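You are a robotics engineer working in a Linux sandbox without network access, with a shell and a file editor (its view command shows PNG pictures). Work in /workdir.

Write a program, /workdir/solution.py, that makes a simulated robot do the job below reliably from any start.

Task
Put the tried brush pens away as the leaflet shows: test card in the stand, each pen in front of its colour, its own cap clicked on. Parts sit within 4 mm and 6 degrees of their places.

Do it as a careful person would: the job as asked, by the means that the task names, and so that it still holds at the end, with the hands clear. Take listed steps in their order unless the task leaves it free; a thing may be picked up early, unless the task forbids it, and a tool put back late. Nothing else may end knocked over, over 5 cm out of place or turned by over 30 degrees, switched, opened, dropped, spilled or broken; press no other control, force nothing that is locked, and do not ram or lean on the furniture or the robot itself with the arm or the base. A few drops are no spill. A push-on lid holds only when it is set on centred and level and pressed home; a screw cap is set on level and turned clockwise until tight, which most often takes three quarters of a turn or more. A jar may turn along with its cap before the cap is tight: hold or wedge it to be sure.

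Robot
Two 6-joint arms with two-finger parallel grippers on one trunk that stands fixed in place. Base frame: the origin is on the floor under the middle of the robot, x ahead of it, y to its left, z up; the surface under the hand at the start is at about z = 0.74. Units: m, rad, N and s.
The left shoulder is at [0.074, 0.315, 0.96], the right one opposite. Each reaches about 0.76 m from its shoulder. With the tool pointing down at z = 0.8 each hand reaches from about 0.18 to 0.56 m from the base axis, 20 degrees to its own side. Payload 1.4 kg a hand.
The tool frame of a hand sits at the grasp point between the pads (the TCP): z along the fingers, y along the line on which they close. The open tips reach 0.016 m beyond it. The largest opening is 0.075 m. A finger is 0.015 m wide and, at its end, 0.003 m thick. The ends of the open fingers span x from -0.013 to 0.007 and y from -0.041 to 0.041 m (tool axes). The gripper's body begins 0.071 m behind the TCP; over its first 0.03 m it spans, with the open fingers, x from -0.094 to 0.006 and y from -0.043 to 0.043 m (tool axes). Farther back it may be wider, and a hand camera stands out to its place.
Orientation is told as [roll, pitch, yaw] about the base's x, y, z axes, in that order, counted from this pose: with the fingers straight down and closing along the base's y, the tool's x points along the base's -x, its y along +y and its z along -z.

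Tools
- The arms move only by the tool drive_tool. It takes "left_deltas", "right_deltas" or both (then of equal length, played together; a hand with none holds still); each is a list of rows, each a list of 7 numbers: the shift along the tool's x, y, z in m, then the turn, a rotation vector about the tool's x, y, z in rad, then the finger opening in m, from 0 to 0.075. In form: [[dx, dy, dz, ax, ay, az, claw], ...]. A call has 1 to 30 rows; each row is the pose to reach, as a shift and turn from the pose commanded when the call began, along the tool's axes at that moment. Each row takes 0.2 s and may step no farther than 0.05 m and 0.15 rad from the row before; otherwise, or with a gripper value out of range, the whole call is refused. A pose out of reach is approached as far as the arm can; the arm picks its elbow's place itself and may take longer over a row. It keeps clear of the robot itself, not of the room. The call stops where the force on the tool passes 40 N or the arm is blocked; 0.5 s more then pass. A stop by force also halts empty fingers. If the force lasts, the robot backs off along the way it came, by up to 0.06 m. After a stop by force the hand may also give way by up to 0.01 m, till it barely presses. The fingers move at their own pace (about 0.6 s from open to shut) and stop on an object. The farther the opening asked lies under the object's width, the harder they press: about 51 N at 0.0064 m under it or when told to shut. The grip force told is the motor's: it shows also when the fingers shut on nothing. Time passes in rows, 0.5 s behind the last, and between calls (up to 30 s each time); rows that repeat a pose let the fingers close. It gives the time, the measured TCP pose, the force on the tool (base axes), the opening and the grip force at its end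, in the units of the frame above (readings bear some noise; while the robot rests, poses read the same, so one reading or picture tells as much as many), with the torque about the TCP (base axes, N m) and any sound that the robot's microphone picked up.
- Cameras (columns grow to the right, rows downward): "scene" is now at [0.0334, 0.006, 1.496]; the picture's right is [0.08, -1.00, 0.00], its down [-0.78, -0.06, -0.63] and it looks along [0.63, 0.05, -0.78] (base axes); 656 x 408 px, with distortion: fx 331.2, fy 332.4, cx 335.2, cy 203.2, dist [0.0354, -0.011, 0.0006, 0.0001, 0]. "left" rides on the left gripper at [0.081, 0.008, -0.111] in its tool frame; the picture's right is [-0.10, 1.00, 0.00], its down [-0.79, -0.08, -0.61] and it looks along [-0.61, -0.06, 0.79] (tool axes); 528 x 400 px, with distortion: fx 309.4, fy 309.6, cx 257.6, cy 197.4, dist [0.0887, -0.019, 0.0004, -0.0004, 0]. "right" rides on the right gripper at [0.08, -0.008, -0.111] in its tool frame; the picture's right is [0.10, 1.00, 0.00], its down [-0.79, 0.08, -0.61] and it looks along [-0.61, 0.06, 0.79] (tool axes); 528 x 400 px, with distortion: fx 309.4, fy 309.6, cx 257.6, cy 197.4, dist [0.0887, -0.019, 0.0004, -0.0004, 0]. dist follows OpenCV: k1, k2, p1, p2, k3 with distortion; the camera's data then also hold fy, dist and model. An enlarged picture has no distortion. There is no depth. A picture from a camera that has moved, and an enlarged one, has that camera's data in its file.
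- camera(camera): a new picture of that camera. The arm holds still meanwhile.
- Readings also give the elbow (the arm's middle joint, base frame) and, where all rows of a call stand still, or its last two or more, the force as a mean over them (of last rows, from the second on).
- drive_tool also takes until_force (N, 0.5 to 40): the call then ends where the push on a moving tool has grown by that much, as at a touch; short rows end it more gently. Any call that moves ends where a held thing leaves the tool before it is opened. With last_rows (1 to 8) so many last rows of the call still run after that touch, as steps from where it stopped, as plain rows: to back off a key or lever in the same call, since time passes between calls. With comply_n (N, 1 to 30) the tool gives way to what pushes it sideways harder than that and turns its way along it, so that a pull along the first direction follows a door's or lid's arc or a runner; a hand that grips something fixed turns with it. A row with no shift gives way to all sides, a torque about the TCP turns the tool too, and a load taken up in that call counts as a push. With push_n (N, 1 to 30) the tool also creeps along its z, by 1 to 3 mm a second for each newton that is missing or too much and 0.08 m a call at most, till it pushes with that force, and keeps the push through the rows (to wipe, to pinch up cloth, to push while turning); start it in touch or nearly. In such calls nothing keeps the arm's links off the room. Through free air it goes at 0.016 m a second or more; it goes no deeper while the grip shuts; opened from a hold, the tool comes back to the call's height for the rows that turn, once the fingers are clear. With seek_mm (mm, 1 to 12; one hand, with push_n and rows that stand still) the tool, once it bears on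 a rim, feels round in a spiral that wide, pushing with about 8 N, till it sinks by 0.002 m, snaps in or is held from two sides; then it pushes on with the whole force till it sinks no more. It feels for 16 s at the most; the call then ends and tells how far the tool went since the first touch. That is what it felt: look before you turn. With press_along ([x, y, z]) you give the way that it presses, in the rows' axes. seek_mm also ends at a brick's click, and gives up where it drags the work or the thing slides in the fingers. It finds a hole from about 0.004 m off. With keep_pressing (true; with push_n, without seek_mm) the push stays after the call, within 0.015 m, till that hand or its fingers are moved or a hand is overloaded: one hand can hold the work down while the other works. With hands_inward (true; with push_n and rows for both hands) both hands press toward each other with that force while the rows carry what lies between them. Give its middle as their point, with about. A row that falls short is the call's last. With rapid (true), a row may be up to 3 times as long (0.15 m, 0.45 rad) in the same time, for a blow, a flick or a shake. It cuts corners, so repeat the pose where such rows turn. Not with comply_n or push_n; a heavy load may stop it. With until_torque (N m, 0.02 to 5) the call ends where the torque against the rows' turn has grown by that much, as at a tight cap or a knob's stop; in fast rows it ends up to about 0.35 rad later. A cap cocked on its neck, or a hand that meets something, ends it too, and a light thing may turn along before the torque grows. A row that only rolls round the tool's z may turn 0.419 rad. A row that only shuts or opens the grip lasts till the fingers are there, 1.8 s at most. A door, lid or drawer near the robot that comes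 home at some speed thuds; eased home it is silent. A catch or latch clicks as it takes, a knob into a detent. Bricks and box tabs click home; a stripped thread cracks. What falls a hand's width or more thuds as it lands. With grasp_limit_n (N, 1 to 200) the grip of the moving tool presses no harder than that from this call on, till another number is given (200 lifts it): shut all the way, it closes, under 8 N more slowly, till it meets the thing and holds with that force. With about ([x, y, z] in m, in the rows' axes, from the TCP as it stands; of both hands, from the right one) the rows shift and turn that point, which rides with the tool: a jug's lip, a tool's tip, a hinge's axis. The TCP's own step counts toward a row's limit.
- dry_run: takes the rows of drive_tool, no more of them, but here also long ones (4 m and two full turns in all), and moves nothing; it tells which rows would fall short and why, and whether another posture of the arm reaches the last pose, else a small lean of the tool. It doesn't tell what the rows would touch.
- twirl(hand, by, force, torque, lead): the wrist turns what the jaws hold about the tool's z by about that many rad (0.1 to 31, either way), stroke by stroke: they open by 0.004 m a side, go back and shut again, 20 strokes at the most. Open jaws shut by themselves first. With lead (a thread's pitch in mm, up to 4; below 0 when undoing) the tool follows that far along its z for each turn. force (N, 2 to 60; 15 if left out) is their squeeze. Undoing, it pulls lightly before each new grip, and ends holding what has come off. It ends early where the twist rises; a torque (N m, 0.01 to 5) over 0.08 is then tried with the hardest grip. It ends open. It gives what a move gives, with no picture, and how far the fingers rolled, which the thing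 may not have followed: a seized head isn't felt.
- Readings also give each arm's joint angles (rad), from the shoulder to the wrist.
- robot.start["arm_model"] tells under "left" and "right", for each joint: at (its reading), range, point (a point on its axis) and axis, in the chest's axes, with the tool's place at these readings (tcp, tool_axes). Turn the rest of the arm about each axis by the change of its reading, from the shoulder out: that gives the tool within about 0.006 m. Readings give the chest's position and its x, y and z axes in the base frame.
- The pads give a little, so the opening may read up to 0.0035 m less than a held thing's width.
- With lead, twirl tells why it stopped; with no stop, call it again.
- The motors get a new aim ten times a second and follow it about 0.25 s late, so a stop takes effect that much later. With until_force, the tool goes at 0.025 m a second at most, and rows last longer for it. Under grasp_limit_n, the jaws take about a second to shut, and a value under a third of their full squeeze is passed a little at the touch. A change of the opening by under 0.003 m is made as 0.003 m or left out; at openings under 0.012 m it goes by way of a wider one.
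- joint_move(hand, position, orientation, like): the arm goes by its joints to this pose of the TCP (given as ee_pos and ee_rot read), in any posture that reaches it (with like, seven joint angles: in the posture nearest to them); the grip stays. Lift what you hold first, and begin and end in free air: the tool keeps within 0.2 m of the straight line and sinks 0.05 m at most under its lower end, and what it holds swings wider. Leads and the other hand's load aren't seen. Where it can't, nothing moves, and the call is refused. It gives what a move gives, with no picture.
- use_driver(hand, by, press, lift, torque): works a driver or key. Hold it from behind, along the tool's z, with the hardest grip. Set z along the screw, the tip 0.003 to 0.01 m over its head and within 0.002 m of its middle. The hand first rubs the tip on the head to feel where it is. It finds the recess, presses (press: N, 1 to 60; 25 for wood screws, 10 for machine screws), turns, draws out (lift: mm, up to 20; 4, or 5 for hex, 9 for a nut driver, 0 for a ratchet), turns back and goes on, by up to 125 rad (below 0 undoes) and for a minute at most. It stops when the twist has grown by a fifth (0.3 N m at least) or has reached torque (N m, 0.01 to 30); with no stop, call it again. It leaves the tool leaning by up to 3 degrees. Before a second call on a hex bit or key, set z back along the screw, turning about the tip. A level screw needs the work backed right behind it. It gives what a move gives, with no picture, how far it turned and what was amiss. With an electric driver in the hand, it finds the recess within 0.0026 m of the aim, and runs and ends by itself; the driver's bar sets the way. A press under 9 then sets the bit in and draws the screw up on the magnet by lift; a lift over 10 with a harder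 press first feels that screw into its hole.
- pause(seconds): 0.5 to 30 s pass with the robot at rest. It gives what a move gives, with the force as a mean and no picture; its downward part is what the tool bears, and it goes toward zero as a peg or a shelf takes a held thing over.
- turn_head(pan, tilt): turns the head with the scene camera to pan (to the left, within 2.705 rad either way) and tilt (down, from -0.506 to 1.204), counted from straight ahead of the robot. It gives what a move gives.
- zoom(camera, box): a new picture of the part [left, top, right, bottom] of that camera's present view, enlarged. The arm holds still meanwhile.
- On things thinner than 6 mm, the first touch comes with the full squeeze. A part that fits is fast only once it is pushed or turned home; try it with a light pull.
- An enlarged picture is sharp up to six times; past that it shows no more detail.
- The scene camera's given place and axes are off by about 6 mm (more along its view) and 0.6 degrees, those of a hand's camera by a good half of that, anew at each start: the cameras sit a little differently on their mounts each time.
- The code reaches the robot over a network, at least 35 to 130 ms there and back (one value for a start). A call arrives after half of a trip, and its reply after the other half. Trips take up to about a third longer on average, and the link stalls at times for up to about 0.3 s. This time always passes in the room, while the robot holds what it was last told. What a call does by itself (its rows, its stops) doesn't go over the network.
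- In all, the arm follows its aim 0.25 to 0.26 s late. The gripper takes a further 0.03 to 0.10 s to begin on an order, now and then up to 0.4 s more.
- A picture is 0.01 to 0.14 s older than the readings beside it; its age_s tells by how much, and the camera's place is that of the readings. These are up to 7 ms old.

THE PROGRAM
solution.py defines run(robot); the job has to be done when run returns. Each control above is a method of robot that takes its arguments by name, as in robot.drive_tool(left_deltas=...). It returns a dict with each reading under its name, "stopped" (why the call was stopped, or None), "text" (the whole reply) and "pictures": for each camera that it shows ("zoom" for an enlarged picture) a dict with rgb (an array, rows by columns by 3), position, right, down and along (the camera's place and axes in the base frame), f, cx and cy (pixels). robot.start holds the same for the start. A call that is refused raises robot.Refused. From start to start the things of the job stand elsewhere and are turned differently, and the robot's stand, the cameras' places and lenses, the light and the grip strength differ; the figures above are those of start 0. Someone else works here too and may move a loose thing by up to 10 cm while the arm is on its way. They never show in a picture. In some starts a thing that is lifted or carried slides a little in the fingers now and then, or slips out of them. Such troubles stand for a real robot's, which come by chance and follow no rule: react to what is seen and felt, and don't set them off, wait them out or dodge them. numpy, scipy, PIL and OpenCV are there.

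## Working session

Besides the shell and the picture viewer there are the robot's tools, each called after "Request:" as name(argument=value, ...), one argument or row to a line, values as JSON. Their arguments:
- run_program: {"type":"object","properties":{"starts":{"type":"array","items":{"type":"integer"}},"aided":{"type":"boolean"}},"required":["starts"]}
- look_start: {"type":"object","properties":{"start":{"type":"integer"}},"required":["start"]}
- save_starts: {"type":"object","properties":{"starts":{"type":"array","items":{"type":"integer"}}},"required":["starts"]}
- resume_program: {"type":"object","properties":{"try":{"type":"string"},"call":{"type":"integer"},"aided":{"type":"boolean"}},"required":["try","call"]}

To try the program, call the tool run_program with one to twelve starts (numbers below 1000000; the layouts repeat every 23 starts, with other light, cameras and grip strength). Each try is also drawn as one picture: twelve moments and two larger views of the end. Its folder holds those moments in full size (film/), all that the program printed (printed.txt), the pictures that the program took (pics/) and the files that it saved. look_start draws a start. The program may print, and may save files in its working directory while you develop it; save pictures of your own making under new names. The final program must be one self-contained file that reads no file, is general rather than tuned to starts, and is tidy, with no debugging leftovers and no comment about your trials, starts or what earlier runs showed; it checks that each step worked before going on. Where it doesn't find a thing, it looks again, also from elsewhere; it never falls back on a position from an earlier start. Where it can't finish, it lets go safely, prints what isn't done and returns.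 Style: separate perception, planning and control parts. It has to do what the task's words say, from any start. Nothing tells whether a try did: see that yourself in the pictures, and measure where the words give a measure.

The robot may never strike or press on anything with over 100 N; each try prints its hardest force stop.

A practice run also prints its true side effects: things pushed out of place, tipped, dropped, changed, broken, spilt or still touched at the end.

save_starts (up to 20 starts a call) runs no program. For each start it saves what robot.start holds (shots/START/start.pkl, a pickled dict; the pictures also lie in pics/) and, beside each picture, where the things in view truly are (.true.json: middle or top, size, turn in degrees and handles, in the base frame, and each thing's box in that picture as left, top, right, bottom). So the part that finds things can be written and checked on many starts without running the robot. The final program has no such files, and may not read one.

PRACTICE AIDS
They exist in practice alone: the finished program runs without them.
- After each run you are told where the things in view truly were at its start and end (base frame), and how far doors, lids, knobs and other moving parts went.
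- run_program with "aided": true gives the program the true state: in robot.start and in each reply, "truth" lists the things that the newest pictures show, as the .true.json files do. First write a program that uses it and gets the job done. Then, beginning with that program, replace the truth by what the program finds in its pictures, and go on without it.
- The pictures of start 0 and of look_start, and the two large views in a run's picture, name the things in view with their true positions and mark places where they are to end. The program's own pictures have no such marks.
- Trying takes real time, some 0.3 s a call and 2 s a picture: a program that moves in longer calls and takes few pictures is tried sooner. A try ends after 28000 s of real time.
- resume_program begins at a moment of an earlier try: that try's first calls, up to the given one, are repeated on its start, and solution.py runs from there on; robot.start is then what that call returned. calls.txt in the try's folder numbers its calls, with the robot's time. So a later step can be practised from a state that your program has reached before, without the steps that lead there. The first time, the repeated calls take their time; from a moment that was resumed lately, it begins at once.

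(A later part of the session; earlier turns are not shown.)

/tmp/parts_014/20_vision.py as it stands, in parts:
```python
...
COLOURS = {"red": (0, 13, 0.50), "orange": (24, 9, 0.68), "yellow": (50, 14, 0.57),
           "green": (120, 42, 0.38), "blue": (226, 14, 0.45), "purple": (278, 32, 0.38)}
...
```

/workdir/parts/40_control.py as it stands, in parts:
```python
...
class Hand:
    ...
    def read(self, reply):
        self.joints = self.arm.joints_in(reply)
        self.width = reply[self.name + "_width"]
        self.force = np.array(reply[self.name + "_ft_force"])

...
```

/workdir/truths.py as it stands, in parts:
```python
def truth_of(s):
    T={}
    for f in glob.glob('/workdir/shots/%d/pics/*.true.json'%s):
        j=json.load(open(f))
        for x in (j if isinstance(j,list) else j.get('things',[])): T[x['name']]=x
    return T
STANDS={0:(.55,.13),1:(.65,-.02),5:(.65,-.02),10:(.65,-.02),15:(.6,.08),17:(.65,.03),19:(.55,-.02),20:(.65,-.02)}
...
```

```bash
cd /workdir; cat parts/60_job.py; cat src/dev.py; cat e9.py e11.py
```

```text
class Job(Workplace):
    """Taking, passing on and mounting the parts."""

    def plan_for(self, part):
        arms = {name: hand.arm for name, hand in self.rig.hands.items()}
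        things = self.things(without=part)
        return Plan(arms, part.kind, self.stand @ part.seat, ROOM + things, self.middle,
                    free_spots(part.kind, self.stand, things))

    @property
    def middle(self):
        """Where the hands meet."""
        return np.array([self.stand[0, 3] - 0.18, 0.0, 0.95])

    def holder(self, part):
        return next((hand for hand in self.rig.hands.values() if hand.load is part), None)

    def check_hold(self, hand):
        if not hand.holds(hand.load.kind):
            raise Setback("the %s is not in the %s hand" % (hand.load.name, hand.name))

    # ---- short moves

    def move(self, hand, tool, speed=0.05, rest=4):
        """Take a hand straight to a pose."""
        stopped = hand.glide(tool, speed, rest)
        if stopped:
            raise Setback("the %s hand was stopped: %s" % (hand.name, stopped))

    def close_in(self, hand, entry, tool):
        """Bring open fingers along their length to an entry pose, on to a pose, and shut them."""
        self.move(hand, backed(entry, 0.028))
        hand.settle()
        self.move(hand, entry, 0.04)
        note('  close_in', hand.name, 'miss', mm(hand.miss()))  #D
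        if norm(hand.miss()) > 0.007:
            raise Setback("the %s hand's fingers have met something" % hand.name)
        if travel_between(entry, tool) > 0.002:
            self.move(hand, tool, 0.03)
        hand.set_opening(0.0)

    def let_go(self, hand, opening):
        """Open the fingers and draw them back."""
        hand.load = None
        hand.set_opening(opening)
        ways = [backed(hand.tool, share * STANDOFF) for share in (1.0, 0.8, 0.6)]
        self.move(hand, next((way for way in ways if hand.arm.solve(way)[1] > 0), ways[-1]), rest=0)

    # ---- looking at held parts

    def look_at_load(self, hand, camera, slack):
        view = self.rig.look(camera, place(hand.tool @ hand.grip, hand.load.kind.corners), 0.02)
        view.slack = slack
        return view

    def measure_grip(self, hand, views):
        """Measure how a part lies between the pads, with the hand's camera and some other views."""
        part = hand.load
        if part.kind is not CARD:
            views = [self.look_at_load(hand, hand.name, 0.0003), *views]
        frame = hand.tool @ HANDLINGS[part.kind].squared(hand.grip)
        results = []
        for width, random in ((1.0, None), (3.0, self.random)):
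            guess = Guess(frame, hand.tool, [0.004 * width, 0.0005, 0.004 * width], [0.012, 0.06 * width, 0.012])
            results.append(measure(views, part.kind, part.colour, guess, random))
            if results[-1][1].support > 0.65:
                break
        frame, fit = max(results, key=lambda result: result[1].count)
        note('  grip', desc(hand.grip), '->', desc(inverse(hand.tool) @ frame), len(results), '%.2f' % fit.support, off(self, part, frame))  #D
        if fit.support < 0.35:
            raise Setback("the %s does not show in the %s hand" % (part.name, hand.name))
        hand.grip = inverse(hand.tool) @ frame

    def watch(self, holder, points, directions):
        """Bring the free hand to where it sees some points from about one of some directions.

        Returns the cameras to look with.
        """
        hand, middle = self.rig.other(holder), points.mean(0)
        q = viewpoints(hand.arm, self.rig.lenses[hand.name], points, self.carried(hand), self.obstacles(hand),
                       self.random, (0.14, 0.42), 0.035, 12000)
        if not len(q):
            return [holder.name, "scene"]
        eyes = hand.arm.camera(q)[:, :3, 3]
        merit = ((unit(eyes - middle) @ np.transpose(directions)).max(1) - 2.5 * norm(eyes - middle)
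                 - 0.2 * joint_distance(q, hand.joints))
        screen = arm_shape(holder.arm, holder.joints, holder.width) + self.things()
        best = np.argsort(-merit)[:60]
        hidden = np.array([screen.hides(eye, points, 0.003).mean() for eye in eyes[best]])
        self.travel(hand, q[best[np.argmax(merit[best] - 2 * hidden)]])
        return [holder.name, "scene", hand.name]

    def sight_over_stand(self, hand, cameras, points):
        """The pose of a held part, measured against the stand near some points."""
        part, views = hand.load, []
        expected = hand.tool @ hand.grip
        for camera in cameras:
            view = self.rig.look(camera, points, 0.012 if camera == "scene" else 0.04, self.things_in_stand())
            screen, view.screen = view.screen, view.screen + part.kind.shape.at(expected)
            register_near(view, self.stand, points.mean(0))
            view.screen = screen
            views.append(view)
        results = []
        for width, random in ((1.0, None), (3.0, self.random)):
            guess = Guess(expected, hand.tool, [0.003 * width, 0.002, 0.003 * width], [0.008, 0.03 * width, 0.008])
            results.append(measure(views, part.kind, part.colour, guess, random))
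            if results[-1][1].support > 0.65:
                break
        frame, fit = max(results, key=lambda result: result[1].count)
        note('  sight', ' '.join('%s%.1f:%d/%d' % (v.camera[0], v.slack * 1e3, a.sum(), s.sum()) for v, a, s in zip(views, fit.agree, fit.sought)), len(results), mm(fit.x[:6]), off(self, part, frame))  #D
        if fit.support < 0.35:
            raise Setback("the %s does not show in the %s hand" % (part.name, hand.name))
        return frame

    def take_aim(self, hand, cameras, points):
        """Correct a grip by a sighting over the stand; tells whether it was about as planned."""
        planned, hand.grip = hand.grip, inverse(hand.tool) @ self.sight_over_stand(hand, cameras, points)
        return travel_between(inverse(planned), inverse(hand.grip)) < 0.012

    # ---- the steps

    def look_closely(self, part, hand, overview):
        """Measure a resting part anew, from the hand that is about to take it."""
        if part.kind is CARD:
            view = self.rig.look("scene", part.corners, 0.03)
            frame, fit = measure([view], CARD, "any", card_guess(part.frame))
            found = fit.support > 0.5 or not view.shows(place(part.frame, CARD.squares)).sum() > 1
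        else:
            view = self.rig.look(hand.name, part.corners, 0.02)
            view.slack, overview.slack = 0.0003, 0.003
            frame, quality = pin_down([view, overview], part.kind, part.colour, [part.frame], self.random)
            found = quality > 1.0 and likeness([view], part.kind, part.colour, frame[None])[0] > 0.4
        note('  seen', found, frame is not None and (mm(frame[:3, 3] - part.frame[:3, 3]), off(self, part, frame)))  #D
        part.frame = frame if found else None
        if not found:
            raise Setback("the %s is not where it was" % part.name)

    def pick(self, part, plan):
        """Take a part from where it rests, after a close look."""
        hands, seen_by = self.rig.hands, None
        overview = self.rig.look("scene", part.corners, 0.02)
        for _ in range(4):
            way = plan.best_pick(part.frame, {name: hands[name].joints for name in HANDS}, part.failed_picks)
            if way is None:
                raise Setback("no way to take the %s" % part.name)
            hand, standoff = hands[way.hand], backed(way.entry, STANDOFF)
            if seen_by is hand and travel_between(hand.tool, standoff) < 0.035:
                break
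            self.travel(hand, hand.arm.solve(standoff)[0], opening=way.opening)
            self.look_closely(part, hand, overview)
            seen_by = hand
        else:
            raise Setback("no steady view of the %s" % part.name)
        note('pick', part.name, hand.name, '%.2f' % way.cost, desc(way.grip, part), '%.3f' % way.opening, 'dip %.0f' % np.degrees(np.arcsin(-way.tool[2, 2])))  #D
        hand.opening = way.opening
        part.failed_picks.append(way.tool)
        frame, part.frame = way.tool @ way.grip if part.kind is CARD else part.frame, None
        self.close_in(hand, way.entry, way.tool)
        if part.kind is CARD:
            self.furniture["card rest"] = CARD_REST.at(frame)
        hand.load, hand.grip = part, inverse(hand.tool) @ frame
        self.check_hold(hand)
        self.move(hand, shifted(hand.tool, LIFT * UP))
        self.check_hold(hand)
        self.measure_grip(hand, [self.look_at_load(hand, "scene", 0.003)])
        part.failed_picks.clear()

    def hand_over(self, giver, new_grip):
        """Pass a part to the other hand; tells whether the arms can meet for it."""
        part, taker = giver.load, self.rig.other(giver)
        handling = HANDLINGS[part.kind]
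        joints = find_meeting(giver.arm, taker.arm, handling, giver.grip, new_grip, self.middle,
                              ROOM + self.things(), self.random)
        if joints is None:
            return False
        self.travel(giver, joints[0])
        self.check_hold(giver)
        tool, planned = taker.arm.tool(joints[1]), giver.grip
        overview = self.look_at_load(giver, "scene", 0.003)
        self.travel(taker, taker.arm.solve(backed(tool, STANDOFF))[0], opening=handling.wide)
        view = self.look_at_load(giver, "scene" if part.kind is CARD else taker.name, 0.002)
        self.measure_grip(giver, [view, overview])
        if travel_between(giver.tool @ planned @ inverse(new_grip), giver.tool @ giver.grip @ inverse(new_grip)) > 0.02:
            return True
        frame = giver.tool @ giver.grip
        if part.kind is not CARD:
            view.slack = 0.0003
            frame = measure([view], part.kind, part.colour, Guess(frame, tool, 0.0018, 0.006))[0]
        tool = handling.nearest_tool(frame, new_grip, tool)
        self.close_in(taker, tool, tool)
        if not taker.holds(part.kind):
            self.let_go(taker, handling.wide)
            raise Setback("the %s hand missed the %s" % (taker.name, part.name))
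        taker.load, taker.grip = part, inverse(taker.tool) @ frame
        self.let_go(giver, handling.wide)
        self.check_hold(taker)
        cameras = ["scene"] if part.kind is CARD else ["scene", giver.name]
        self.measure_grip(taker, [self.look_at_load(taker, camera, 0.003) for camera in cameras])
        return True

    def put_down(self, hand, tool):
        """Set a part on the table, where the tool's pose has it."""
        part, spot = hand.load, tool @ hand.grip
        self.travel(hand, hand.arm.solve(shifted(tool, 0.03 * UP))[0])
        self.check_hold(hand)
        self.measure_grip(hand, [self.look_at_load(hand, "scene", 0.003)])
        self.move(hand, shifted(HANDLINGS[part.kind].nearest_tool(spot, hand.grip, tool), -0.002 * UP), 0.03)
        part.frame = spot
        self.let_go(hand, HANDLINGS[part.kind].wide)
        return True

    def mount(self, hand, tool):
        """Lower a pen into its hole or a cap onto its pen, and leave it there."""
        part = hand.load
        handling, goal = HANDLINGS[part.kind], self.stand @ part.seat

        def at(height, aside=np.zeros(3)):
            return handling.nearest_tool(shifted(goal, height * UP + aside), hand.grip, tool)

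        def height():
            return (hand.tool @ hand.grip)[2, 3] - goal[2, 3]

        self.travel(hand, hand.arm.solve(at(handling.entry + 0.012))[0])
        self.check_hold(hand)
        points = goal[:3, 3] + handling.entry * UP + box_corners([-0.008, -0.008, 0.002], [0.008, 0.008, 0.045])
        cameras = self.watch(hand, points, [hand.tool[:3, 1], -hand.tool[:3, 1]])
        self.rig.sounds.clear()
        low = handling.entry - 0.009 if part.kind is PEN else 0.008
        for attempt in range(8):
            if not self.take_aim(hand, cameras, points):
                return True
            aside = 0.0012 * (attempt > 1) * about(2, 2.4 * attempt)[0]
            self.move(hand, at(handling.entry + 0.006, aside), 0.03)
            hand.settle(hand.grip[:3, 3], 0.002)
            miss = hand.miss(hand.grip[:3, 3])  #D
            self.move(hand, at(low, aside), 0.025)
            note('  down', mm(miss), mm(hand.miss(hand.grip[:3, 3])), hand.force)  #D
            self.check_hold(hand)
            if height() < low + 0.005:
                break
            self.move(hand, shifted(hand.tool, (handling.entry + 0.009 - height()) * UP), 0.04)
        else:
            raise Setback("the %s does not go into its place" % part.name)
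        self.move(hand, shifted(hand.tool, (0.002 - height()) * UP), 0.03)
        home = part.kind is PEN or self.click_on(hand)
        part.frame, part.placed = goal, home
        self.let_go(hand, handling.loose)
        note('  left', true_of(part) and (true_of(part)['centre'], true_of(part)['tilt']))  #D
        return True

    def slot_in(self, hand, tool):
        """Work the card into the slot, the corner under the hand first, and leave it there."""
        card, handling = hand.load, HANDLINGS[CARD]
        side = 1.0 if pinched_at(hand.grip)[1] >= 0 else -1.0
        lean = -turn_of((inverse(self.stand) @ tool @ hand.grip)[:3, :3])[1]
        corners = np.outer([side, -side], [0, CARD_LENGTH / 2, 0])
        tilted = handling.TILT, handling.INSET

        def at(*arguments):
            return self.stand @ card_in_slot(side, lean, *arguments) @ inverse(hand.grip)

        def depths():
            return -place(inverse(self.stand) @ self.sight_over_stand(hand, cameras, points), corners)[:, 2]

        self.travel(hand, hand.arm.solve(at(-0.012, *tilted))[0])
        self.check_hold(hand)
        points = place(self.stand, box_corners([0, -0.02 * side, 0], [SLOT_X, side * CARD_LENGTH / 2, 0.115]))
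        cameras = self.watch(hand, points, [self.stand[:3, :3] @ unit([-0.55, -0.75 * side, 0.35])])
        cameras.remove(hand.name)
        for attempt in range(8):
            if not self.take_aim(hand, cameras, points):
                return True
            self.move(hand, at(-0.006, *tilted, 0.0025), 0.03)
            hand.settle(place(hand.grip, corners[0]), 0.002)
            self.move(hand, [at(depth, *tilted, aside) for depth, aside in
                             ((0.0, 0.003), (0.003, -0.003), (0.005, 0.002), (0.008, 0.0))], 0.012)
            self.check_hold(hand)
            d = depths(); note('  zigzag', '%.0f' % np.degrees(lean), mm(d), hand.force)  #D
            if depths()[0] > 0.0015:
                self.move(hand, [at(0.008, handling.TILT, -0.0015), at(0.008, -0.005, -0.001)], 0.02)
                d = depths(); note('  level', mm(d), hand.force)  #D
                if depths().min() > 0.001:
                    break
            self.move(hand, shifted(hand.tool, 0.02 * UP), 0.04)
        else:
            raise Setback("the card does not go into the slot")
        if depth_at(lean) > 0.01:
            self.move(hand, at(depth_at(lean)), 0.03)
        if lean > 0.03:
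            upright = self.stand @ card_in_slot(side, -0.015, min(depth_at(lean) + 0.003, SLOT_DEPTH))
            hand.set_opening(handling.wide)
            self.rig.look(cameras[-1], points, 0.03)  #D
            self.move(hand, handling.follow_through(hand.arm, upright, hand.grip, lean), 0.025)
            self.rig.look(cameras[-1], points, 0.03); note('  through', true_of(card)['centre'], true_of(card)['tilt'], hand.force)  #D
        card.frame, card.placed = self.stand @ card.seat, True
        self.let_go(hand, handling.wide)
        return True

    def click_on(self, hand):
        """Press the cap down, ever harder, until it clicks; tells whether it did."""
        def clicked():
            return any("snap" in sound or "click" in sound for sound in self.rig.sounds)

        for force in (10, 16, 21, 26, 31):
            if clicked() or hand.push(hand.grip[:3, 3], -force * UP):
                break
            note('  press', force, hand.force, self.rig.sounds, true_of(hand.load) and (true_of(hand.load)['centre'], true_of(hand.load)['tilt']))  #D
        hand.push(hand.grip[:3, 3], 0 * UP)
        return clicked()

    def recover(self):
        """After a setback: give up what is no longer held, and get the hands clear."""
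        for hand in self.rig.hands.values():
            if hand.load and not hand.holds(hand.load.kind):
                hand.load = None
            if not hand.load and hand.opening == 0:
                hand.set_opening(0.03)
            ways = np.array([shifted(backed(hand.tool, back), up * UP)
                             for back, up in ((0.045, 0), (0, 0.045), (0.03, 0.03), (0.02, 0), (0, 0.02))])
            shape, obstacles = self.carried(hand), self.obstacles(hand)
            if shape.clearance(hand.tool, obstacles) < 0.01:
                halfway = np.array([between(hand.tool, way, 0.4) for way in ways])
                gaps = shape.clearance(ways, obstacles) + shape.clearance(halfway, obstacles)
                hand.glide(ways[np.argmax(np.where(hand.arm.solve(ways)[1] > 0, gaps, -1))], 0.04)

    def put_away(self, part):
        """Take a part step by step to its place; tells whether it got there."""
        steps = {"mount": self.slot_in if part.kind is CARD else self.mount,
                 "hand over": self.hand_over, "put down": self.put_down}
        setbacks = 0
        for _ in range(16):
            try:
                hand = self.holder(part)
                if hand is None:
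                    self.survey()
                    if part.frame is None:
                        raise Setback("the %s is not in sight" % part.name)
                    self.pick(part, self.plan_for(part))
                    continue
                for cost, step, target in self.plan_for(part).next_steps(hand.name, hand.grip)[:8]:
                    note(step, hand.name, '%.2f' % cost, desc(target if step == 'hand over' else hand.grip))  #D
                    if steps[step](hand, target):
                        break
                else:
                    raise Setback("no way on with the %s" % part.name)
                if part.placed:
                    return True
            except Setback as setback:
                note('SETBACK', setback)  #D
                setbacks += 1
                self.recover()
                if setbacks > 4:
                    break
        return False


# ---- development only
import faulthandler, pickle, time, traceback, os
faulthandler.dump_traceback_later(WATCH, exit=True)
np.set_printoptions(precision=4, suppress=True, linewidth=170)
LOG = dict(views=[], calls=[], n=0)
_call, _look = Rig.call, Rig.look
def call(self, control, **kw):
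    LOG['n'] += 1
    t = time.time(); r = _call(self, control, **kw)
    LOG['calls'].append(dict(q={h.name: h.joints for h in self.hands.values()}, n=LOG['n'], control=control, kw=kw, real=time.time() - t, tag=LOG.get('tag'), r={k: v for k, v in r.items() if k != 'pictures'}))
    for x in r.get('truth') or []: LOG.setdefault('truth', {})[x['name']] = x
    if 'pictures' in r and 'zoom' in r['pictures']: LOG['pic'] = {k: v for k, v in r['pictures']['zoom'].items() if k != 'rgb'}
    return r
def look(self, camera, points, margin=0.01, screen=Shape()):
    v = _look(self, camera, points, margin, screen)
    LOG['views'].append(dict(n=LOG['n'], camera=camera, pic=LOG['pic'], frame=v.frame, white=self.whites[camera], screen=(v.screen.solids, v.screen.balls), tag=LOG.get('tag'),
                             joints={h.name: h.joints for h in self.hands.values()}, widths={h.name: h.width for h in self.hands.values()},
                             errors={h.name: h.arm.errors for h in self.hands.values()}, truth=self.reply.get('truth'), loads={h.name: (h.load.name, h.grip) for h in self.hands.values() if h.load}))
    v.n = LOG['n']
    return v
Rig.call, Rig.look = call, look
def dump(): pickle.dump(LOG, open('log.pkl', 'wb'))
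class _P(pickle.Pickler):
    def persistent_id(self, o):
        if isinstance(o, type) and globals().get(o.__name__) is o and o.__module__ == __name__: return o.__name__
        for k in ('PEN', 'CAP', 'CARD'):
            if o is globals().get(k, self): return k
class _U(pickle.Unpickler):
    def persistent_load(self, k): return globals()[k]
def save_state(job, name):
    robot = job.rig.robot; job.rig.robot = None
    with open('state_%s.pkl' % name, 'wb') as f: _P(f).dump((job, LOG['n']))
    job.rig.robot = robot
    print('state', name, 'at call', LOG['n'])
def load_state(robot, path):
    job, LOG['n'] = _U(open(path, 'rb')).load(); job.rig.robot = robot
    return job

def true_of(part): return LOG.get('truth', {}).get({'pen': '%s brush pen', 'cap': '%s pen cap', 'card': 'pen test card%.0s'}[part.kind.name] % part.colour)
def off(job, part, frame):
    x = true_of(part); st = LOG.get('truth', {}).get('pink pen stand')
    if not x or not st: return ''
    W = pose(np.eye(3), np.array(st['centre']) + [-0.0178, 0, 0.02]) @ inverse(job.stand)
    mid = CARD.middle if part.kind is CARD else np.array([0, 0, part.kind.length / 2])
    return 'err%s tilt %.1f/%s' % (((place(W @ frame, mid) - x['centre']) * 1e3).round().astype(int), np.degrees(np.arccos(min(1, (W @ frame)[2, 2]))), x['tilt'])
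def desc(H, part=None):
    p = pinched_at(H); t = inverse(H)
    if abs(H[1, 0]) > 0.97 and (part is None or part.kind is CARD) and LOG.get('card'): return 'y%.0f z%.0f a%.1f f%+.0f' % (p[1] * 1e3, p[2] * 1e3, np.degrees(np.arctan2(t[1, 2], -t[2, 2])), t[0, 1])
    return 'phi%.0f s%.0f' % (np.degrees(np.arctan2(H[0, 2], H[2, 2])), place(inverse(H), PAD)[2] * 1e3)
NOTES = open('notes.txt', 'w')
def note(*a):
    t = [c['r']['time'] for c in LOG['calls'][-5:] if 'time' in c['r']]
    print('#%d %.0fs' % (LOG['n'], t[-1] if t else 0), *a, file=NOTES, flush=True)
def mm(v): return (np.asarray(v) * 1e3).round(1)

_send = Hand.send
def send(self, rows, **o):
    r = _send(self, rows, **o); LOG.setdefault('sends', []).append(dict(n=LOG['n'], hand=self.name, rows=np.array(rows), q=self.joints, goal=self.goal, o=o, known=self.command_known)); return r
Hand.send = send
def run(robot):
    job = Job(robot); rig = job.rig
    try:
        job.get_to_know(); LOG['stand'] = job.stand; save_state(job, 'known')
        for part in job.pens[1], job.pens[4], job.caps[1], job.caps[4]:
            if part.kind is CAP and not job.pens[job.caps.index(part)].placed: continue
            ok = job.put_away(part); note('DONE', part.name, ok)
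            if not ok and job.holder(part): break
        job.park_hands(); rig.look('scene', place(job.stand, STAND_CORNERS), 0.1)
    except Exception: print(traceback.format_exc()[-500:]); note(traceback.format_exc()[-700:])
    finally: dump()
_slot = Job.slot_in
def slot(self, hand, tool):
    if not LOG.get('saved'): save_state(self, 'held'); LOG['saved'] = 1
    return _slot(self, hand, tool)
Job.slot_in = slot
def run(robot):
    job = Job(robot); rig = job.rig; LOG['card'] = 1
    try:
        job.get_to_know(); LOG['stand'] = job.stand; save_state(job, 'known')
        note('DONE', job.put_away(job.card)); job.park_hands(); job.check_stand(); note(true_of(job.card))
    except Exception: print(traceback.format_exc()[-500:]); note(traceback.format_exc()[-700:])
    finally: dump()
```

```bash
cd /workdir; for s in 5 10 11 22; do echo == $s; cut -c1-200 runs/017_start$s/notes.txt | tail -32; done; ls runs/017_start22 runs/017_start22/film; cat t15.py truths.py lib.py
```

```text
== 5
#64 142s seek red pen 1.80 err[ 1  1 -3] tilt 90.4/90
#64 142s seek yellow pen 1.84 err[ 0  1 -2] tilt 90.2/90
#64 142s seek green pen 1.76 err[ 1  1 -2] tilt 90.4/90
#64 142s seek blue pen 1.79 err[ 1  0 -2] tilt 90.2/90
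#64 142s seek purple pen 1.86 err[ 1  1 -2] tilt 90.3/90
#64 142s seek red cap 1.43 err[ 47 577  -1] tilt 90.0/90
#64 142s seek yellow cap 1.36 err[ 74 455 -15] tilt 91.1/0
#64 142s seek green cap 1.40 err[ -1 623 -15] tilt 92.5/0
#64 142s seek purple cap 1.49 err[ 25 430   0] tilt 89.4/90
#66 147s seek orange pen 1.80 err[ 1  1 -1] tilt 90.4/90
#66 147s seek orange cap 1.32 err[ 37 376 -13] tilt 89.2/0
#68 151s seek blue cap 1.94 err[ 0 -1  0] tilt 91.6/90
#71 160s stand [-0.  -0.  -0.1]
#76 168s   seen True (array([-0.1, -0.1,  0.1]), 'err[ 0 -1  0] tilt 2.6/2')
#76 168s SETBACK no way to take the card
#78 173s stand [0. 0. 0.]
#81 173s SETBACK no way to take the card
#82 0s stand [-0. -0.  0.]
#85 0s SETBACK no way to take the card
#86 0s stand [-0.  0. -0.]
#89 0s SETBACK no way to take the card
#90 0s stand [ 0.  0. -0.]
#93 0s SETBACK no way to take the card
#93 0s DONE False
#94 0s stand [-0. -0.  0.]
#94 0s {'name': 'pen test card', 'centre': [0.74, -0.35, 0.808], 'size': [0.25, 0.003, 0.124], 'yaw': -85.0, 'tilt': 2, 'foot_top_z': [0.746, 0.87]}
== 10
#114 248s   sight s0.3:31/31 l0.4:74/82 1 [-0.8 -0.7  2.   3.3 10.5 -0.3] err[ 1 -1  1] tilt 9.1/9
#117 251s   sight s0.3:31/31 l0.4:82/84 1 [-1.7 -0.7  2.6 -1.6 15.7 -0.5] err[ 1 -1  1] tilt 8.1/9
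#122 262s   sight s0.3:36/36 l0.4:78/84 1 [-0.  -0.4 -1.3  0.7 -0.7 -0.3] err[ 0 -1  1] tilt 10.7/11
#122 262s   zigzag 9 [ -0.2 -24.1] [ 1.8 -2.7  4. ]
#124 262s   sight s0.3:36/36 l0.4:79/84 1 [-0.  -0.4 -1.3  0.6 -1.  -0.4] err[ 1 -1  1] tilt 10.7/11
#127 266s   sight s0.3:36/36 l0.4:87/88 1 [ 1.3  0.5  0.1 -1.   1.6  1.3] err[1 0 1] tilt 10.4/11
#132 277s   sight s0.3:37/37 l0.4:75/85 1 [-0.7 -0.4  0.2 -1.3 -0.4  1.1] err[1 0 1] tilt 9.4/10
#132 277s   zigzag 9 [ 7.4 -8.4] [-2.4  1.2 -1.2]
#134 277s   sight s0.3:37/37 l0.4:76/85 1 [-0.7 -0.4  0.2 -1.4 -0.5  1. ] err[1 0 1] tilt 9.4/10
#137 282s   sight s0.3:37/37 l0.4:73/84 1 [-0.7 -0.1  0.7  0.8  4.2  0.1] err[ 1 -1  1] tilt 8.8/9
#137 282s   level [6.8 7.6] [ 4.3 -0.3 -0.7]
#139 282s   sight s0.3:37/37 l0.4:73/84 1 [-0.7 -0.1  0.7  0.8  3.7 -0.1] err[ 1 -1  1] tilt 8.8/9
#143 290s   through [0.629, -0.022, 0.813] 2 [-4.9  0.7 -0.5]
#144 291s SETBACK out of the right hand's reach
#150 308s stand [-0.2 -1.8 -4. ]
#155 318s   seen True (array([-1.7,  0.2,  0.3]), 'err[-1  0  0] tilt 2.0/2')
#155 318s pick card right 0.73 y-113 z50 a60.0 f-1 0.075 dip 30
#157 324s   close_in right miss [2.8 0.2 6.4]
#160 329s   grip y-113 z50 a59.6 f-1 -> y-115 z50 a59.9 f-1 1 1.00 err[-2 -1  2] tilt 2.2/3
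#160 329s mount right 0.34 y-115 z50 a59.9 f-1
#162 340s           ~~~~~~~~~~~~~~~~~~~~~^^^^^^^^^^^^^^^^^^^^^^^
  File "solution.py", line 2181, in sight_over_stand
    view = self.rig.look(camera, points, 0.012 if camera == "scene" else 0.04, self.things_in_stand())
                                                                               ~~~~~~~~~~~~~~~~~~~~^^
  File "solution.py", line 1881, in things_in_stand
    return sum([part.kind.shape.at(part.frame) for part in self.parts if part.placed], Shape())
                ~~~~~~~~~~~~~~~~~~^^^^^^^^^^^^
  File "solution.py", line 330, in at
    normals = self.solids[..., :3] @ frame[:3, :3].T
                                     ~~~~~^^^^^^^^
TypeError: 'NoneType' object is not subscriptable

== 11
#112 233s   sight s2.9:85/85 l0.3:70/70 1 [-1.2 -0.1  0.1 -0.4  2.5 -2.2] err[1 1 1] tilt 7.0/8
#116 241s   sight s0.9:67/67 l0.3:76/76 1 [-0.9 -1.1 -1.9  2.1 -1.  -2.5] err[1 1 1] tilt 8.3/9
#116 241s   zigzag 6 [ -0.5 -21.9] [ 2.9 -0.5  3.3]
#118 241s   sight s0.9:67/67 l0.3:76/76 1 [-0.9 -1.1 -1.9  2.4 -0.7 -2.2] err[1 1 1] tilt 8.3/9
#121 245s   sight s2.9:87/87 l0.3:68/68 1 [ 0.1 -0.4 -1.3  1.8  2.1  0.1] err[1 0 1] tilt 7.4/8
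#126 255s   sight s2.9:49/49 l0.4:74/74 1 [ 0.7  0.1  1.1  1.8 -0.7 -0.1] err[1 0 1] tilt 7.0/7
#126 255s   zigzag 6 [ 9.9 -8.3] [ 4.5 -0.8 -1. ]
#128 255s   sight s0.9:49/49 l0.4:74/74 1 [ 0.7  0.1  1.1  2.  -0.4  0.1] err[1 0 1] tilt 7.0/7
#131 260s   sight s2.9:48/48 l0.4:75/75 1 [ 1.7 -0.1 -0.3  2.2  1.4  0.4] err[0 0 1] tilt 5.7/6
#131 260s   level [ 9.7 10.4] [-0.1  1.1 -1.1]
#133 260s   sight s2.9:46/46 l0.4:75/75 1 [ 1.6 -0.1 -0.2  1.8  1.6  0. ] err[0 0 1] tilt 5.7/6
#138 268s   through [0.626, 0.03, 0.813] 2 [-4.1  0.2  1. ]
#139 269s SETBACK out of the right hand's reach
#144 285s stand [-0.4 -0.5 -4.5]
#149 294s   seen True (array([-1.7, -0.2,  0.4]), 'err[-1 -1  0] tilt 1.1/2')
#151 296s   seen True (array([0.1, 0. , 0.3]), 'err[-1 -1  1] tilt 1.2/2')
#151 296s pick card right 0.31 y-92 z115 a80.0 f-1 0.035 dip 10
#154 304s   close_in right miss [-2.2  0.1 -5.7]
#157 308s   grip y-92 z119 a79.9 f-1 -> y-93 z119 a80.0 f-1 1 1.00 err[ 2 -1  2] tilt 1.0/1
#157 308s mount right 0.19 y-93 z119 a80.0 f-1
#159 319s           ~~~~~~~~~~~~~~~~~~~~~^^^^^^^^^^^^^^^^^^^^^^^
  File "solution.py", line 2181, in sight_over_stand
    view = self.rig.look(camera, points, 0.012 if camera == "scene" else 0.04, self.things_in_stand())
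                                                                               ~~~~~~~~~~~~~~~~~~~~^^
  File "solution.py", line 1881, in things_in_stand
    return sum([part.kind.shape.at(part.frame) for part in self.parts if part.placed], Shape())
                ~~~~~~~~~~~~~~~~~~^^^^^^^^^^^^
  File "solution.py", line 330, in at
    normals = self.solids[..., :3] @ frame[:3, :3].T
                                     ~~~~~^^^^^^^^
TypeError: 'NoneType' object is not subscriptable

== 22
#88 211s   grip y-69 z111 a0.0 f+1 -> y-69 z110 a0.2 f+1 1 1.00 err[-1  1  0] tilt 87.1/87
#88 211s hand over left 2.88 y0 z12 a-150.0 f-1
#93 228s   grip y-69 z110 a0.2 f+1 -> y-71 z112 a0.0 f+1 1 1.00 err[2 2 1] tilt 92.4/92
#96 236s   close_in right miss [ 0.5 -0.1  2.1]
#100 241s   grip y0 z12 a-149.7 f-1 -> y0 z12 a-149.7 f-1 1 1.00 err[ 1  1 -1] tilt 92.4/93
#100 241s hand over right 1.65 y92 z115 a-70.0 f+1
#104 251s   grip y0 z12 a-149.7 f-1 -> y-0 z11 a-149.7 f-1 1 1.00 err[2 0 1] tilt 88.7/89
#106 257s   close_in left miss [-0.5  0.1 -0.9]
#110 262s   grip y92 z115 a-70.2 f+1 -> y91 z116 a-70.2 f+1 1 1.00 err[2 1 0] tilt 88.6/88
#110 262s mount left 0.36 y91 z116 a-70.2 f+1
#115 281s   sight s0.3:94/94 r0.4:88/91 1 [ 0.9  0.7  0.3 -4.  -3.  -4. ] err[1 0 1] tilt 6.8/7
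#119 288s   sight s0.3:93/93 r0.4:86/90 1 [-0.7  0.2 -0.6 -0.   5.3 -0.1] err[0 0 1] tilt 8.0/8
#119 288s   zigzag 6 [ -0.6 -18.8] [0.6 1.4 3.8]
#121 288s   sight s0.3:93/93 r0.4:88/92 1 [-0.6  0.3 -0.5  0.1  5.4 -0.3] err[0 0 1] tilt 8.0/8
#124 292s   sight s0.3:94/94 r0.4:86/89 1 [ 0.4 -0.3  0.8  2.   7.3 -1.7] err[1 0 1] tilt 7.7/8
#129 302s   sight s0.3:94/94 r0.4:92/96 1 [ 0.3 -0.3  0.2  0.9  4.2  0.6] err[1 0 2] tilt 6.9/7
#129 302s   zigzag 6 [ 9.9 -5.9] [ 4.1 -0.8 -0.2]
#131 302s   sight s0.3:94/94 r0.4:92/96 1 [ 0.4 -0.2  0.2  1.3  3.9  0.3] err[1 0 2] tilt 6.9/7
#134 307s   sight s0.3:94/94 r0.4:88/91 1 [ -1.1   0.3  -0.7  -5.5 -22.   -0.9] err[1 0 1] tilt 6.3/7
#134 307s   level [ 5.6 -1.2] [-4.4 -0.2  0.7]
#136 307s   sight s0.3:94/94 r0.4:88/91 1 [ -1.1   0.3  -0.7  -5.7 -21.6  -1. ] err[1 0 1] tilt 6.3/7
#139 310s   sight s0.3:94/94 r0.4:90/94 1 [  0.7   0.5   0.6   0.7 -25.8  -0.6] err[1 0 1] tilt 5.5/6
#144 320s   sight s0.3:95/95 r0.4:92/96 1 [-0.2 -0.8  1.4  6.1  3.3 -0.6] err[0 1 2] tilt 6.6/7
#144 320s   zigzag 6 [10.  -4.1] [ 6.1 -0.9 -0.1]
#146 320s   sight s0.3:95/95 r0.4:92/96 1 [-0.2 -0.8  1.4  6.1  3.2 -0.7] err[1 1 2] tilt 6.6/7
#149 325s   sight s0.3:100/100 r0.4:95/99 1 [-0.6  0.5  0.  -3.4  8.3 -0.1] err[1 0 2] tilt 6.2/7
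#149 325s   level [8.6 9.2] [-0.2  1.   0.5]
#151 325s   sight s0.3:100/100 r0.4:95/99 1 [-0.6  0.5  0.  -3.   7.8  0.1] err[1 0 2] tilt 6.2/7
#156 332s   through [0.629, -0.018, 0.813] 2 [-4.8  0.7  0.4]
#158 335s DONE True
#163 351s stand [-0.4  1.   4.8]
#163 351s {'name': 'pen test card', 'centre': [0.629, -0.018, 0.813], 'size': [0.25, 0.003, 0.124], 'yaw': -90.0, 'tilt': 2, 'foot_top_z': [0.751, 0.876]}
runs/017_start22:
calls.txt
film
film.png
log.pkl
notes.txt
pics
printed.txt
solution.py
state_held.pkl
state_known.pkl

runs/017_start22/film:
00_0s.png
01_22s.png
02_44s.png
03_64s.png
04_90s.png
05_111s.png
06_144s.png
07_172s.png
08_211s.png
09_251s.png
10_307s.png
11_351s.png
exec(open('lib.py').read());exec(open('truths.py').read())
from multiprocessing import Pool
H=HANDLINGS[CARD];t=time.time();print(len(H.grips),np.isfinite(H.passes).mean(),time.time()-t)
def one(s):
    rng=np.random.default_rng(0);arms={n:Arm(n) for n in HANDS}
    T=truth_of(s);sx,sy=T['pink pen stand']['centre'][:2] if 'pink pen stand' in T else STANDS[s]
    stand=pose(position=[sx-.0178,sy,.78]);F=card_frame(T['pen test card'])
    O=ROOM+STAND.at(stand)+LEAFLET.at(pose(position=[sx+.18,sy+.05,0]))+CARD_REST.at(F)
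    mid=np.array([stand[0,3]-.18,0,.95]);t=time.time()
    pl=Plan(arms,CARD,stand@card_in_slot(1,0,SLOT_DEPTH),O,mid,[]);t1=time.time()-t
    p=pl.best_pick(F,{n:np.zeros(6) for n in HANDS},[])
    if p is None: return '%d NONE'%s
    o='%d (%.2f %.2f) %.1fs pick %s %.1f %s sw%.0f'%(s,sx,sy,t1,p.hand[0],p.cost,cdesc(p.grip),np.degrees(gap(F,p.tool@p.grip)[5]));name,g=p.hand,p.grip
    for k in range(5):
        for j,(c,st,tg) in enumerate(pl.next_steps(name,g)[:8]):
            if st=='mount': return o+' | M lean%.0f c%.1f'%(-np.degrees(gap(stand,tg@g)[4]),c)
            oth=HANDS[name=='left']
            if find_meeting(arms[name],arms[oth],H,g,tg,mid,O,rng) is not None: name,g=oth,tg;o+=' | %s%s %s'%('!'*j,name[0],cdesc(g));break
        else: return o+' STUCK'
    return o
if len(sys.argv)>1 and sys.argv[1]=="p":
    import cProfile,pstats;pr=cProfile.Profile();pr.enable();print(one(5));pr.disable();pstats.Stats(pr).sort_stats("cumtime").print_stats(14)
else:
    for s in range(23): print(one(s),flush=True)
def truth_of(s):
    T={}
    for f in glob.glob('/workdir/shots/%d/pics/*.true.json'%s):
        j=json.load(open(f))
        for x in (j if isinstance(j,list) else j.get('things',[])): T[x['name']]=x
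    return T
STANDS={0:(.55,.13),1:(.65,-.02),5:(.65,-.02),10:(.65,-.02),15:(.6,.08),17:(.65,.03),19:(.55,-.02),20:(.65,-.02)}
def card_frame(x): return pose(about(2,np.radians(x['yaw']+90)),[*x['centre'][:2],.746])
def cdesc(H):
    p=pinched_at(H);t=inverse(H);return 'y%.0f z%.0f a%.0f f%+.0f'%(p[1]*1e3,p[2]*1e3,np.degrees(np.arctan2(t[1,2],-t[2,2])),t[0,1])
import glob,pickle,sys,json,time
for _f in sorted(glob.glob('/workdir/parts/*.py')): exec(compile(open(_f).read(),_f,'exec'))
np.set_printoptions(precision=4,suppress=True,linewidth=170)
from PIL import Image
def load_log(run):
    d=sorted(glob.glob('/workdir/runs/%s*'%run),key=len)[0];L=pickle.load(open(d+'/log.pkl','rb'));L['dir']=d;return L
def view_of(L,e):
    F=sorted(glob.glob(L['dir']+'/pics/*_zoom.png'),key=lambda f:int(f.split('/')[-1].split('_')[0]));f=F[[x['n'] for x in L['views']].index(e['n'])-len(L['views'])]
    v=View(dict(e['pic'],rgb=np.array(Image.open(f).convert('RGB'))),e['frame'],e['white'],Shape(*e['screen']),e['camera']);v.n=e['n'];return v
def show(views,marks=None,out='/tmp/m.png',cols=3,scale=0.8):
    ims=[]
    for k,v in enumerate(views):
        im=np.ascontiguousarray((v.rgb*235).clip(0,255).astype('u1'))
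        if marks:
            for P,c in marks(k,v):
                for p in v.project(np.reshape(P,(-1,3))):
                    if abs(p).max()<5000: cv2.circle(im,tuple((p*8).round().astype(int)),9,c,-1,cv2.LINE_AA,3)
        cv2.putText(im,str(getattr(v,'n',k)),(3,16),0,0.55,(255,0,255),1);ims.append(cv2.resize(im,None,fx=scale,fy=scale,interpolation=cv2.INTER_AREA))
    h=max(i.shape[0] for i in ims);w=max(i.shape[1] for i in ims);M=np.zeros((h*((len(ims)+cols-1)//cols),w*min(cols,len(ims)),3),'u1')
    for k,i in enumerate(ims): M[k//cols*h:k//cols*h+i.shape[0],k%cols*w:k%cols*w+i.shape[1]]=i
    cv2.imwrite(out,M[...,::-1])
import os
if os.path.exists('/tmp/m.png'): os.remove('/tmp/m.png')
```

View /workdir/start0/pics/000_scene.png

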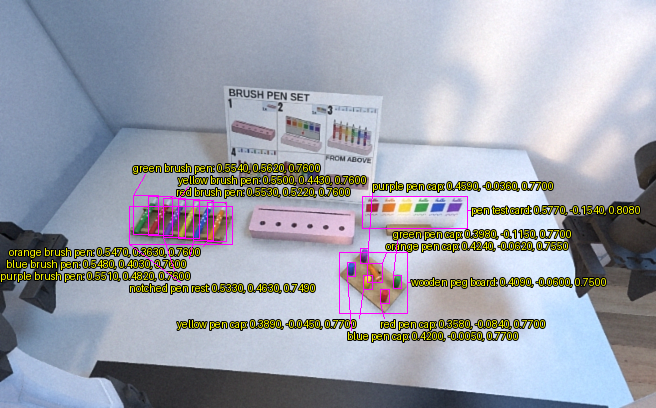

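```bash
cd /workdir; cat > /tmp/lay.py <<'E'
exec(open('lib.py').read());exec(open('truths.py').read())
for s in range(23):
    T=truth_of(s)
    def c(n): 
        x=T.get(n); return '(%.2f %.2f y%.0f)'%(*x['centre'][:2],x['yaw']) if x else '?'
    caps=[T.get('%s pen cap'%k) for k in COLOURS]
    print(s,'stand',c('pink pen stand') if 'pink pen stand' in T else STANDS[s],'card',c('pen test card'),'pens',c('notched pen rest'),'pegs',c('wooden peg board'),'lying',sum(1 for x in caps if x and x['tilt']>45),'/',sum(1 for x in caps if x))
E
OMP_NUM_THREADS=1 python3 /tmp/lay.py
```

```text
0 stand (0.55, 0.13) card (0.58 -0.15 y-85) pens (0.53 0.46 y-92) pegs (0.41 -0.06 y-128) lying 1 / 6
1 stand (0.65, -0.02) card (0.69 -0.36 y-80) pens (0.53 0.30 y-81) pegs (0.45 -0.18 y-94) lying 4 / 6
2 stand (0.60 -0.07 y-90) card (0.72 -0.39 y-76) pens (0.44 0.19 y-98) pegs (0.45 -0.30 y-69) lying 3 / 6
3 stand (0.65 0.03 y-90) card (0.74 -0.27 y-62) pens (0.51 0.28 y-102) pegs (0.44 -0.15 y-87) lying 1 / 6
4 stand (0.55 -0.02 y-90) card (0.72 -0.32 y-103) pens (0.49 0.29 y-105) pegs (0.44 -0.18 y-89) lying 3 / 6
5 stand (0.65, -0.02) card (0.74 -0.35 y-85) pens (0.57 0.32 y-79) pegs ? lying 3 / 6
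6 stand (0.60 0.13 y-90) card (0.78 -0.13 y-63) pens (0.53 0.42 y-119) pegs (0.43 -0.02 y-96) lying 2 / 6
7 stand (0.55 -0.07 y-90) card (0.62 -0.35 y-109) pens (0.50 0.24 y-70) pegs (0.42 -0.21 y-103) lying 2 / 6
8 stand (0.55 0.03 y-90) card (0.70 -0.28 y-122) pens (0.41 0.33 y-66) pegs (0.41 -0.21 y-121) lying 1 / 6
9 stand (0.60 0.08 y-90) card (0.78 -0.20 y-120) pens (0.44 0.38 y-88) pegs (0.39 -0.10 y-90) lying 1 / 6
10 stand (0.65, -0.02) card (0.80 -0.32 y-118) pens (0.55 0.33 y-98) pegs (0.51 -0.26 y-121) lying 3 / 6
11 stand (0.60 0.03 y-90) card (0.66 -0.27 y-115) pens (0.50 0.35 y-63) pegs (0.47 -0.25 y-95) lying 2 / 6
12 stand (0.55 0.03 y-90) card (0.68 -0.30 y-63) pens (0.42 0.32 y-106) pegs (0.44 -0.18 y-96) lying 2 / 6
13 stand (0.55 -0.07 y-90) card (0.68 -0.28 y-83) pens (0.51 0.26 y-79) pegs (0.41 -0.33 y-57) lying 1 / 6
14 stand (0.55 0.03 y-90) card (0.60 -0.31 y-97) pens (0.47 0.34 y-88) pegs (0.39 -0.14 y-91) lying 2 / 6
15 stand (0.6, 0.08) card (0.67 -0.24 y-116) pens (0.50 0.36 y-101) pegs (0.45 -0.17 y-93) lying 2 / 6
16 stand (0.55 -0.02 y-90) card (0.59 -0.35 y-83) pens (0.52 0.32 y-98) pegs (0.42 -0.29 y-86) lying 1 / 6
17 stand (0.65, 0.03) card (0.73 -0.27 y-65) pens (0.57 0.34 y-97) pegs (0.44 -0.22 y-60) lying 1 / 6
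18 stand (0.55 0.08 y-90) card (0.60 -0.23 y-97) pens (0.50 0.39 y-63) pegs (0.45 -0.23 y-57) lying 3 / 6
19 stand (0.55, -0.02) card (0.65 -0.33 y-88) pens (0.45 0.27 y-110) pegs (0.38 -0.23 y-76) lying 2 / 6
20 stand (0.65, -0.02) card (0.78 -0.34 y-79) pens (0.53 0.31 y-101) pegs (0.48 -0.22 y-69) lying 1 / 6
21 stand (0.55 0.03 y-90) card (0.71 -0.28 y-74) pens (0.40 0.22 y-107) pegs (0.53 -0.25 y-103) lying 1 / 6
22 stand (0.60 -0.02 y-90) card (0.72 -0.35 y-78) pens (0.51 0.26 y-88) pegs (0.40 -0.17 y-86) lying 1 / 6
```

View /workdir/runs/017_start5/film/11_173s.png

```text
The path /workdir/runs/017_start5/film/11_173s.png does not exist. Please provide a valid path.
```

```bash
cd /workdir; ls runs/017_start5/film; cat runs/017_start10/printed.txt | tail -5; python3 - <<'E'
from PIL import Image
import glob
f=sorted(glob.glob('/workdir/runs/017_start5/film/*'))[-1]
print(Image.open(f).size)
E
ls shots/5/pics
```

```text
00_0s.png
01_16s.png
02_29s.png
03_55s.png
04_69s.png
05_83s.png
06_101s.png
07_114s.png
08_128s.png
09_151s.png
10_168s.png
11_184s.png
  File "solution.py", line 330, in at
    normals = self.solids[..., :3] @ frame[:3, :3].T
                                     ~~~~~^^^^^^^^
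TypeError: 'NoneType' object is not subscriptable

(640, 400)
000_left.json
000_left.png
000_left.true.json
000_right.json
000_right.png
000_right.true.json
000_scene.json
000_scene.png
000_scene.true.json
```

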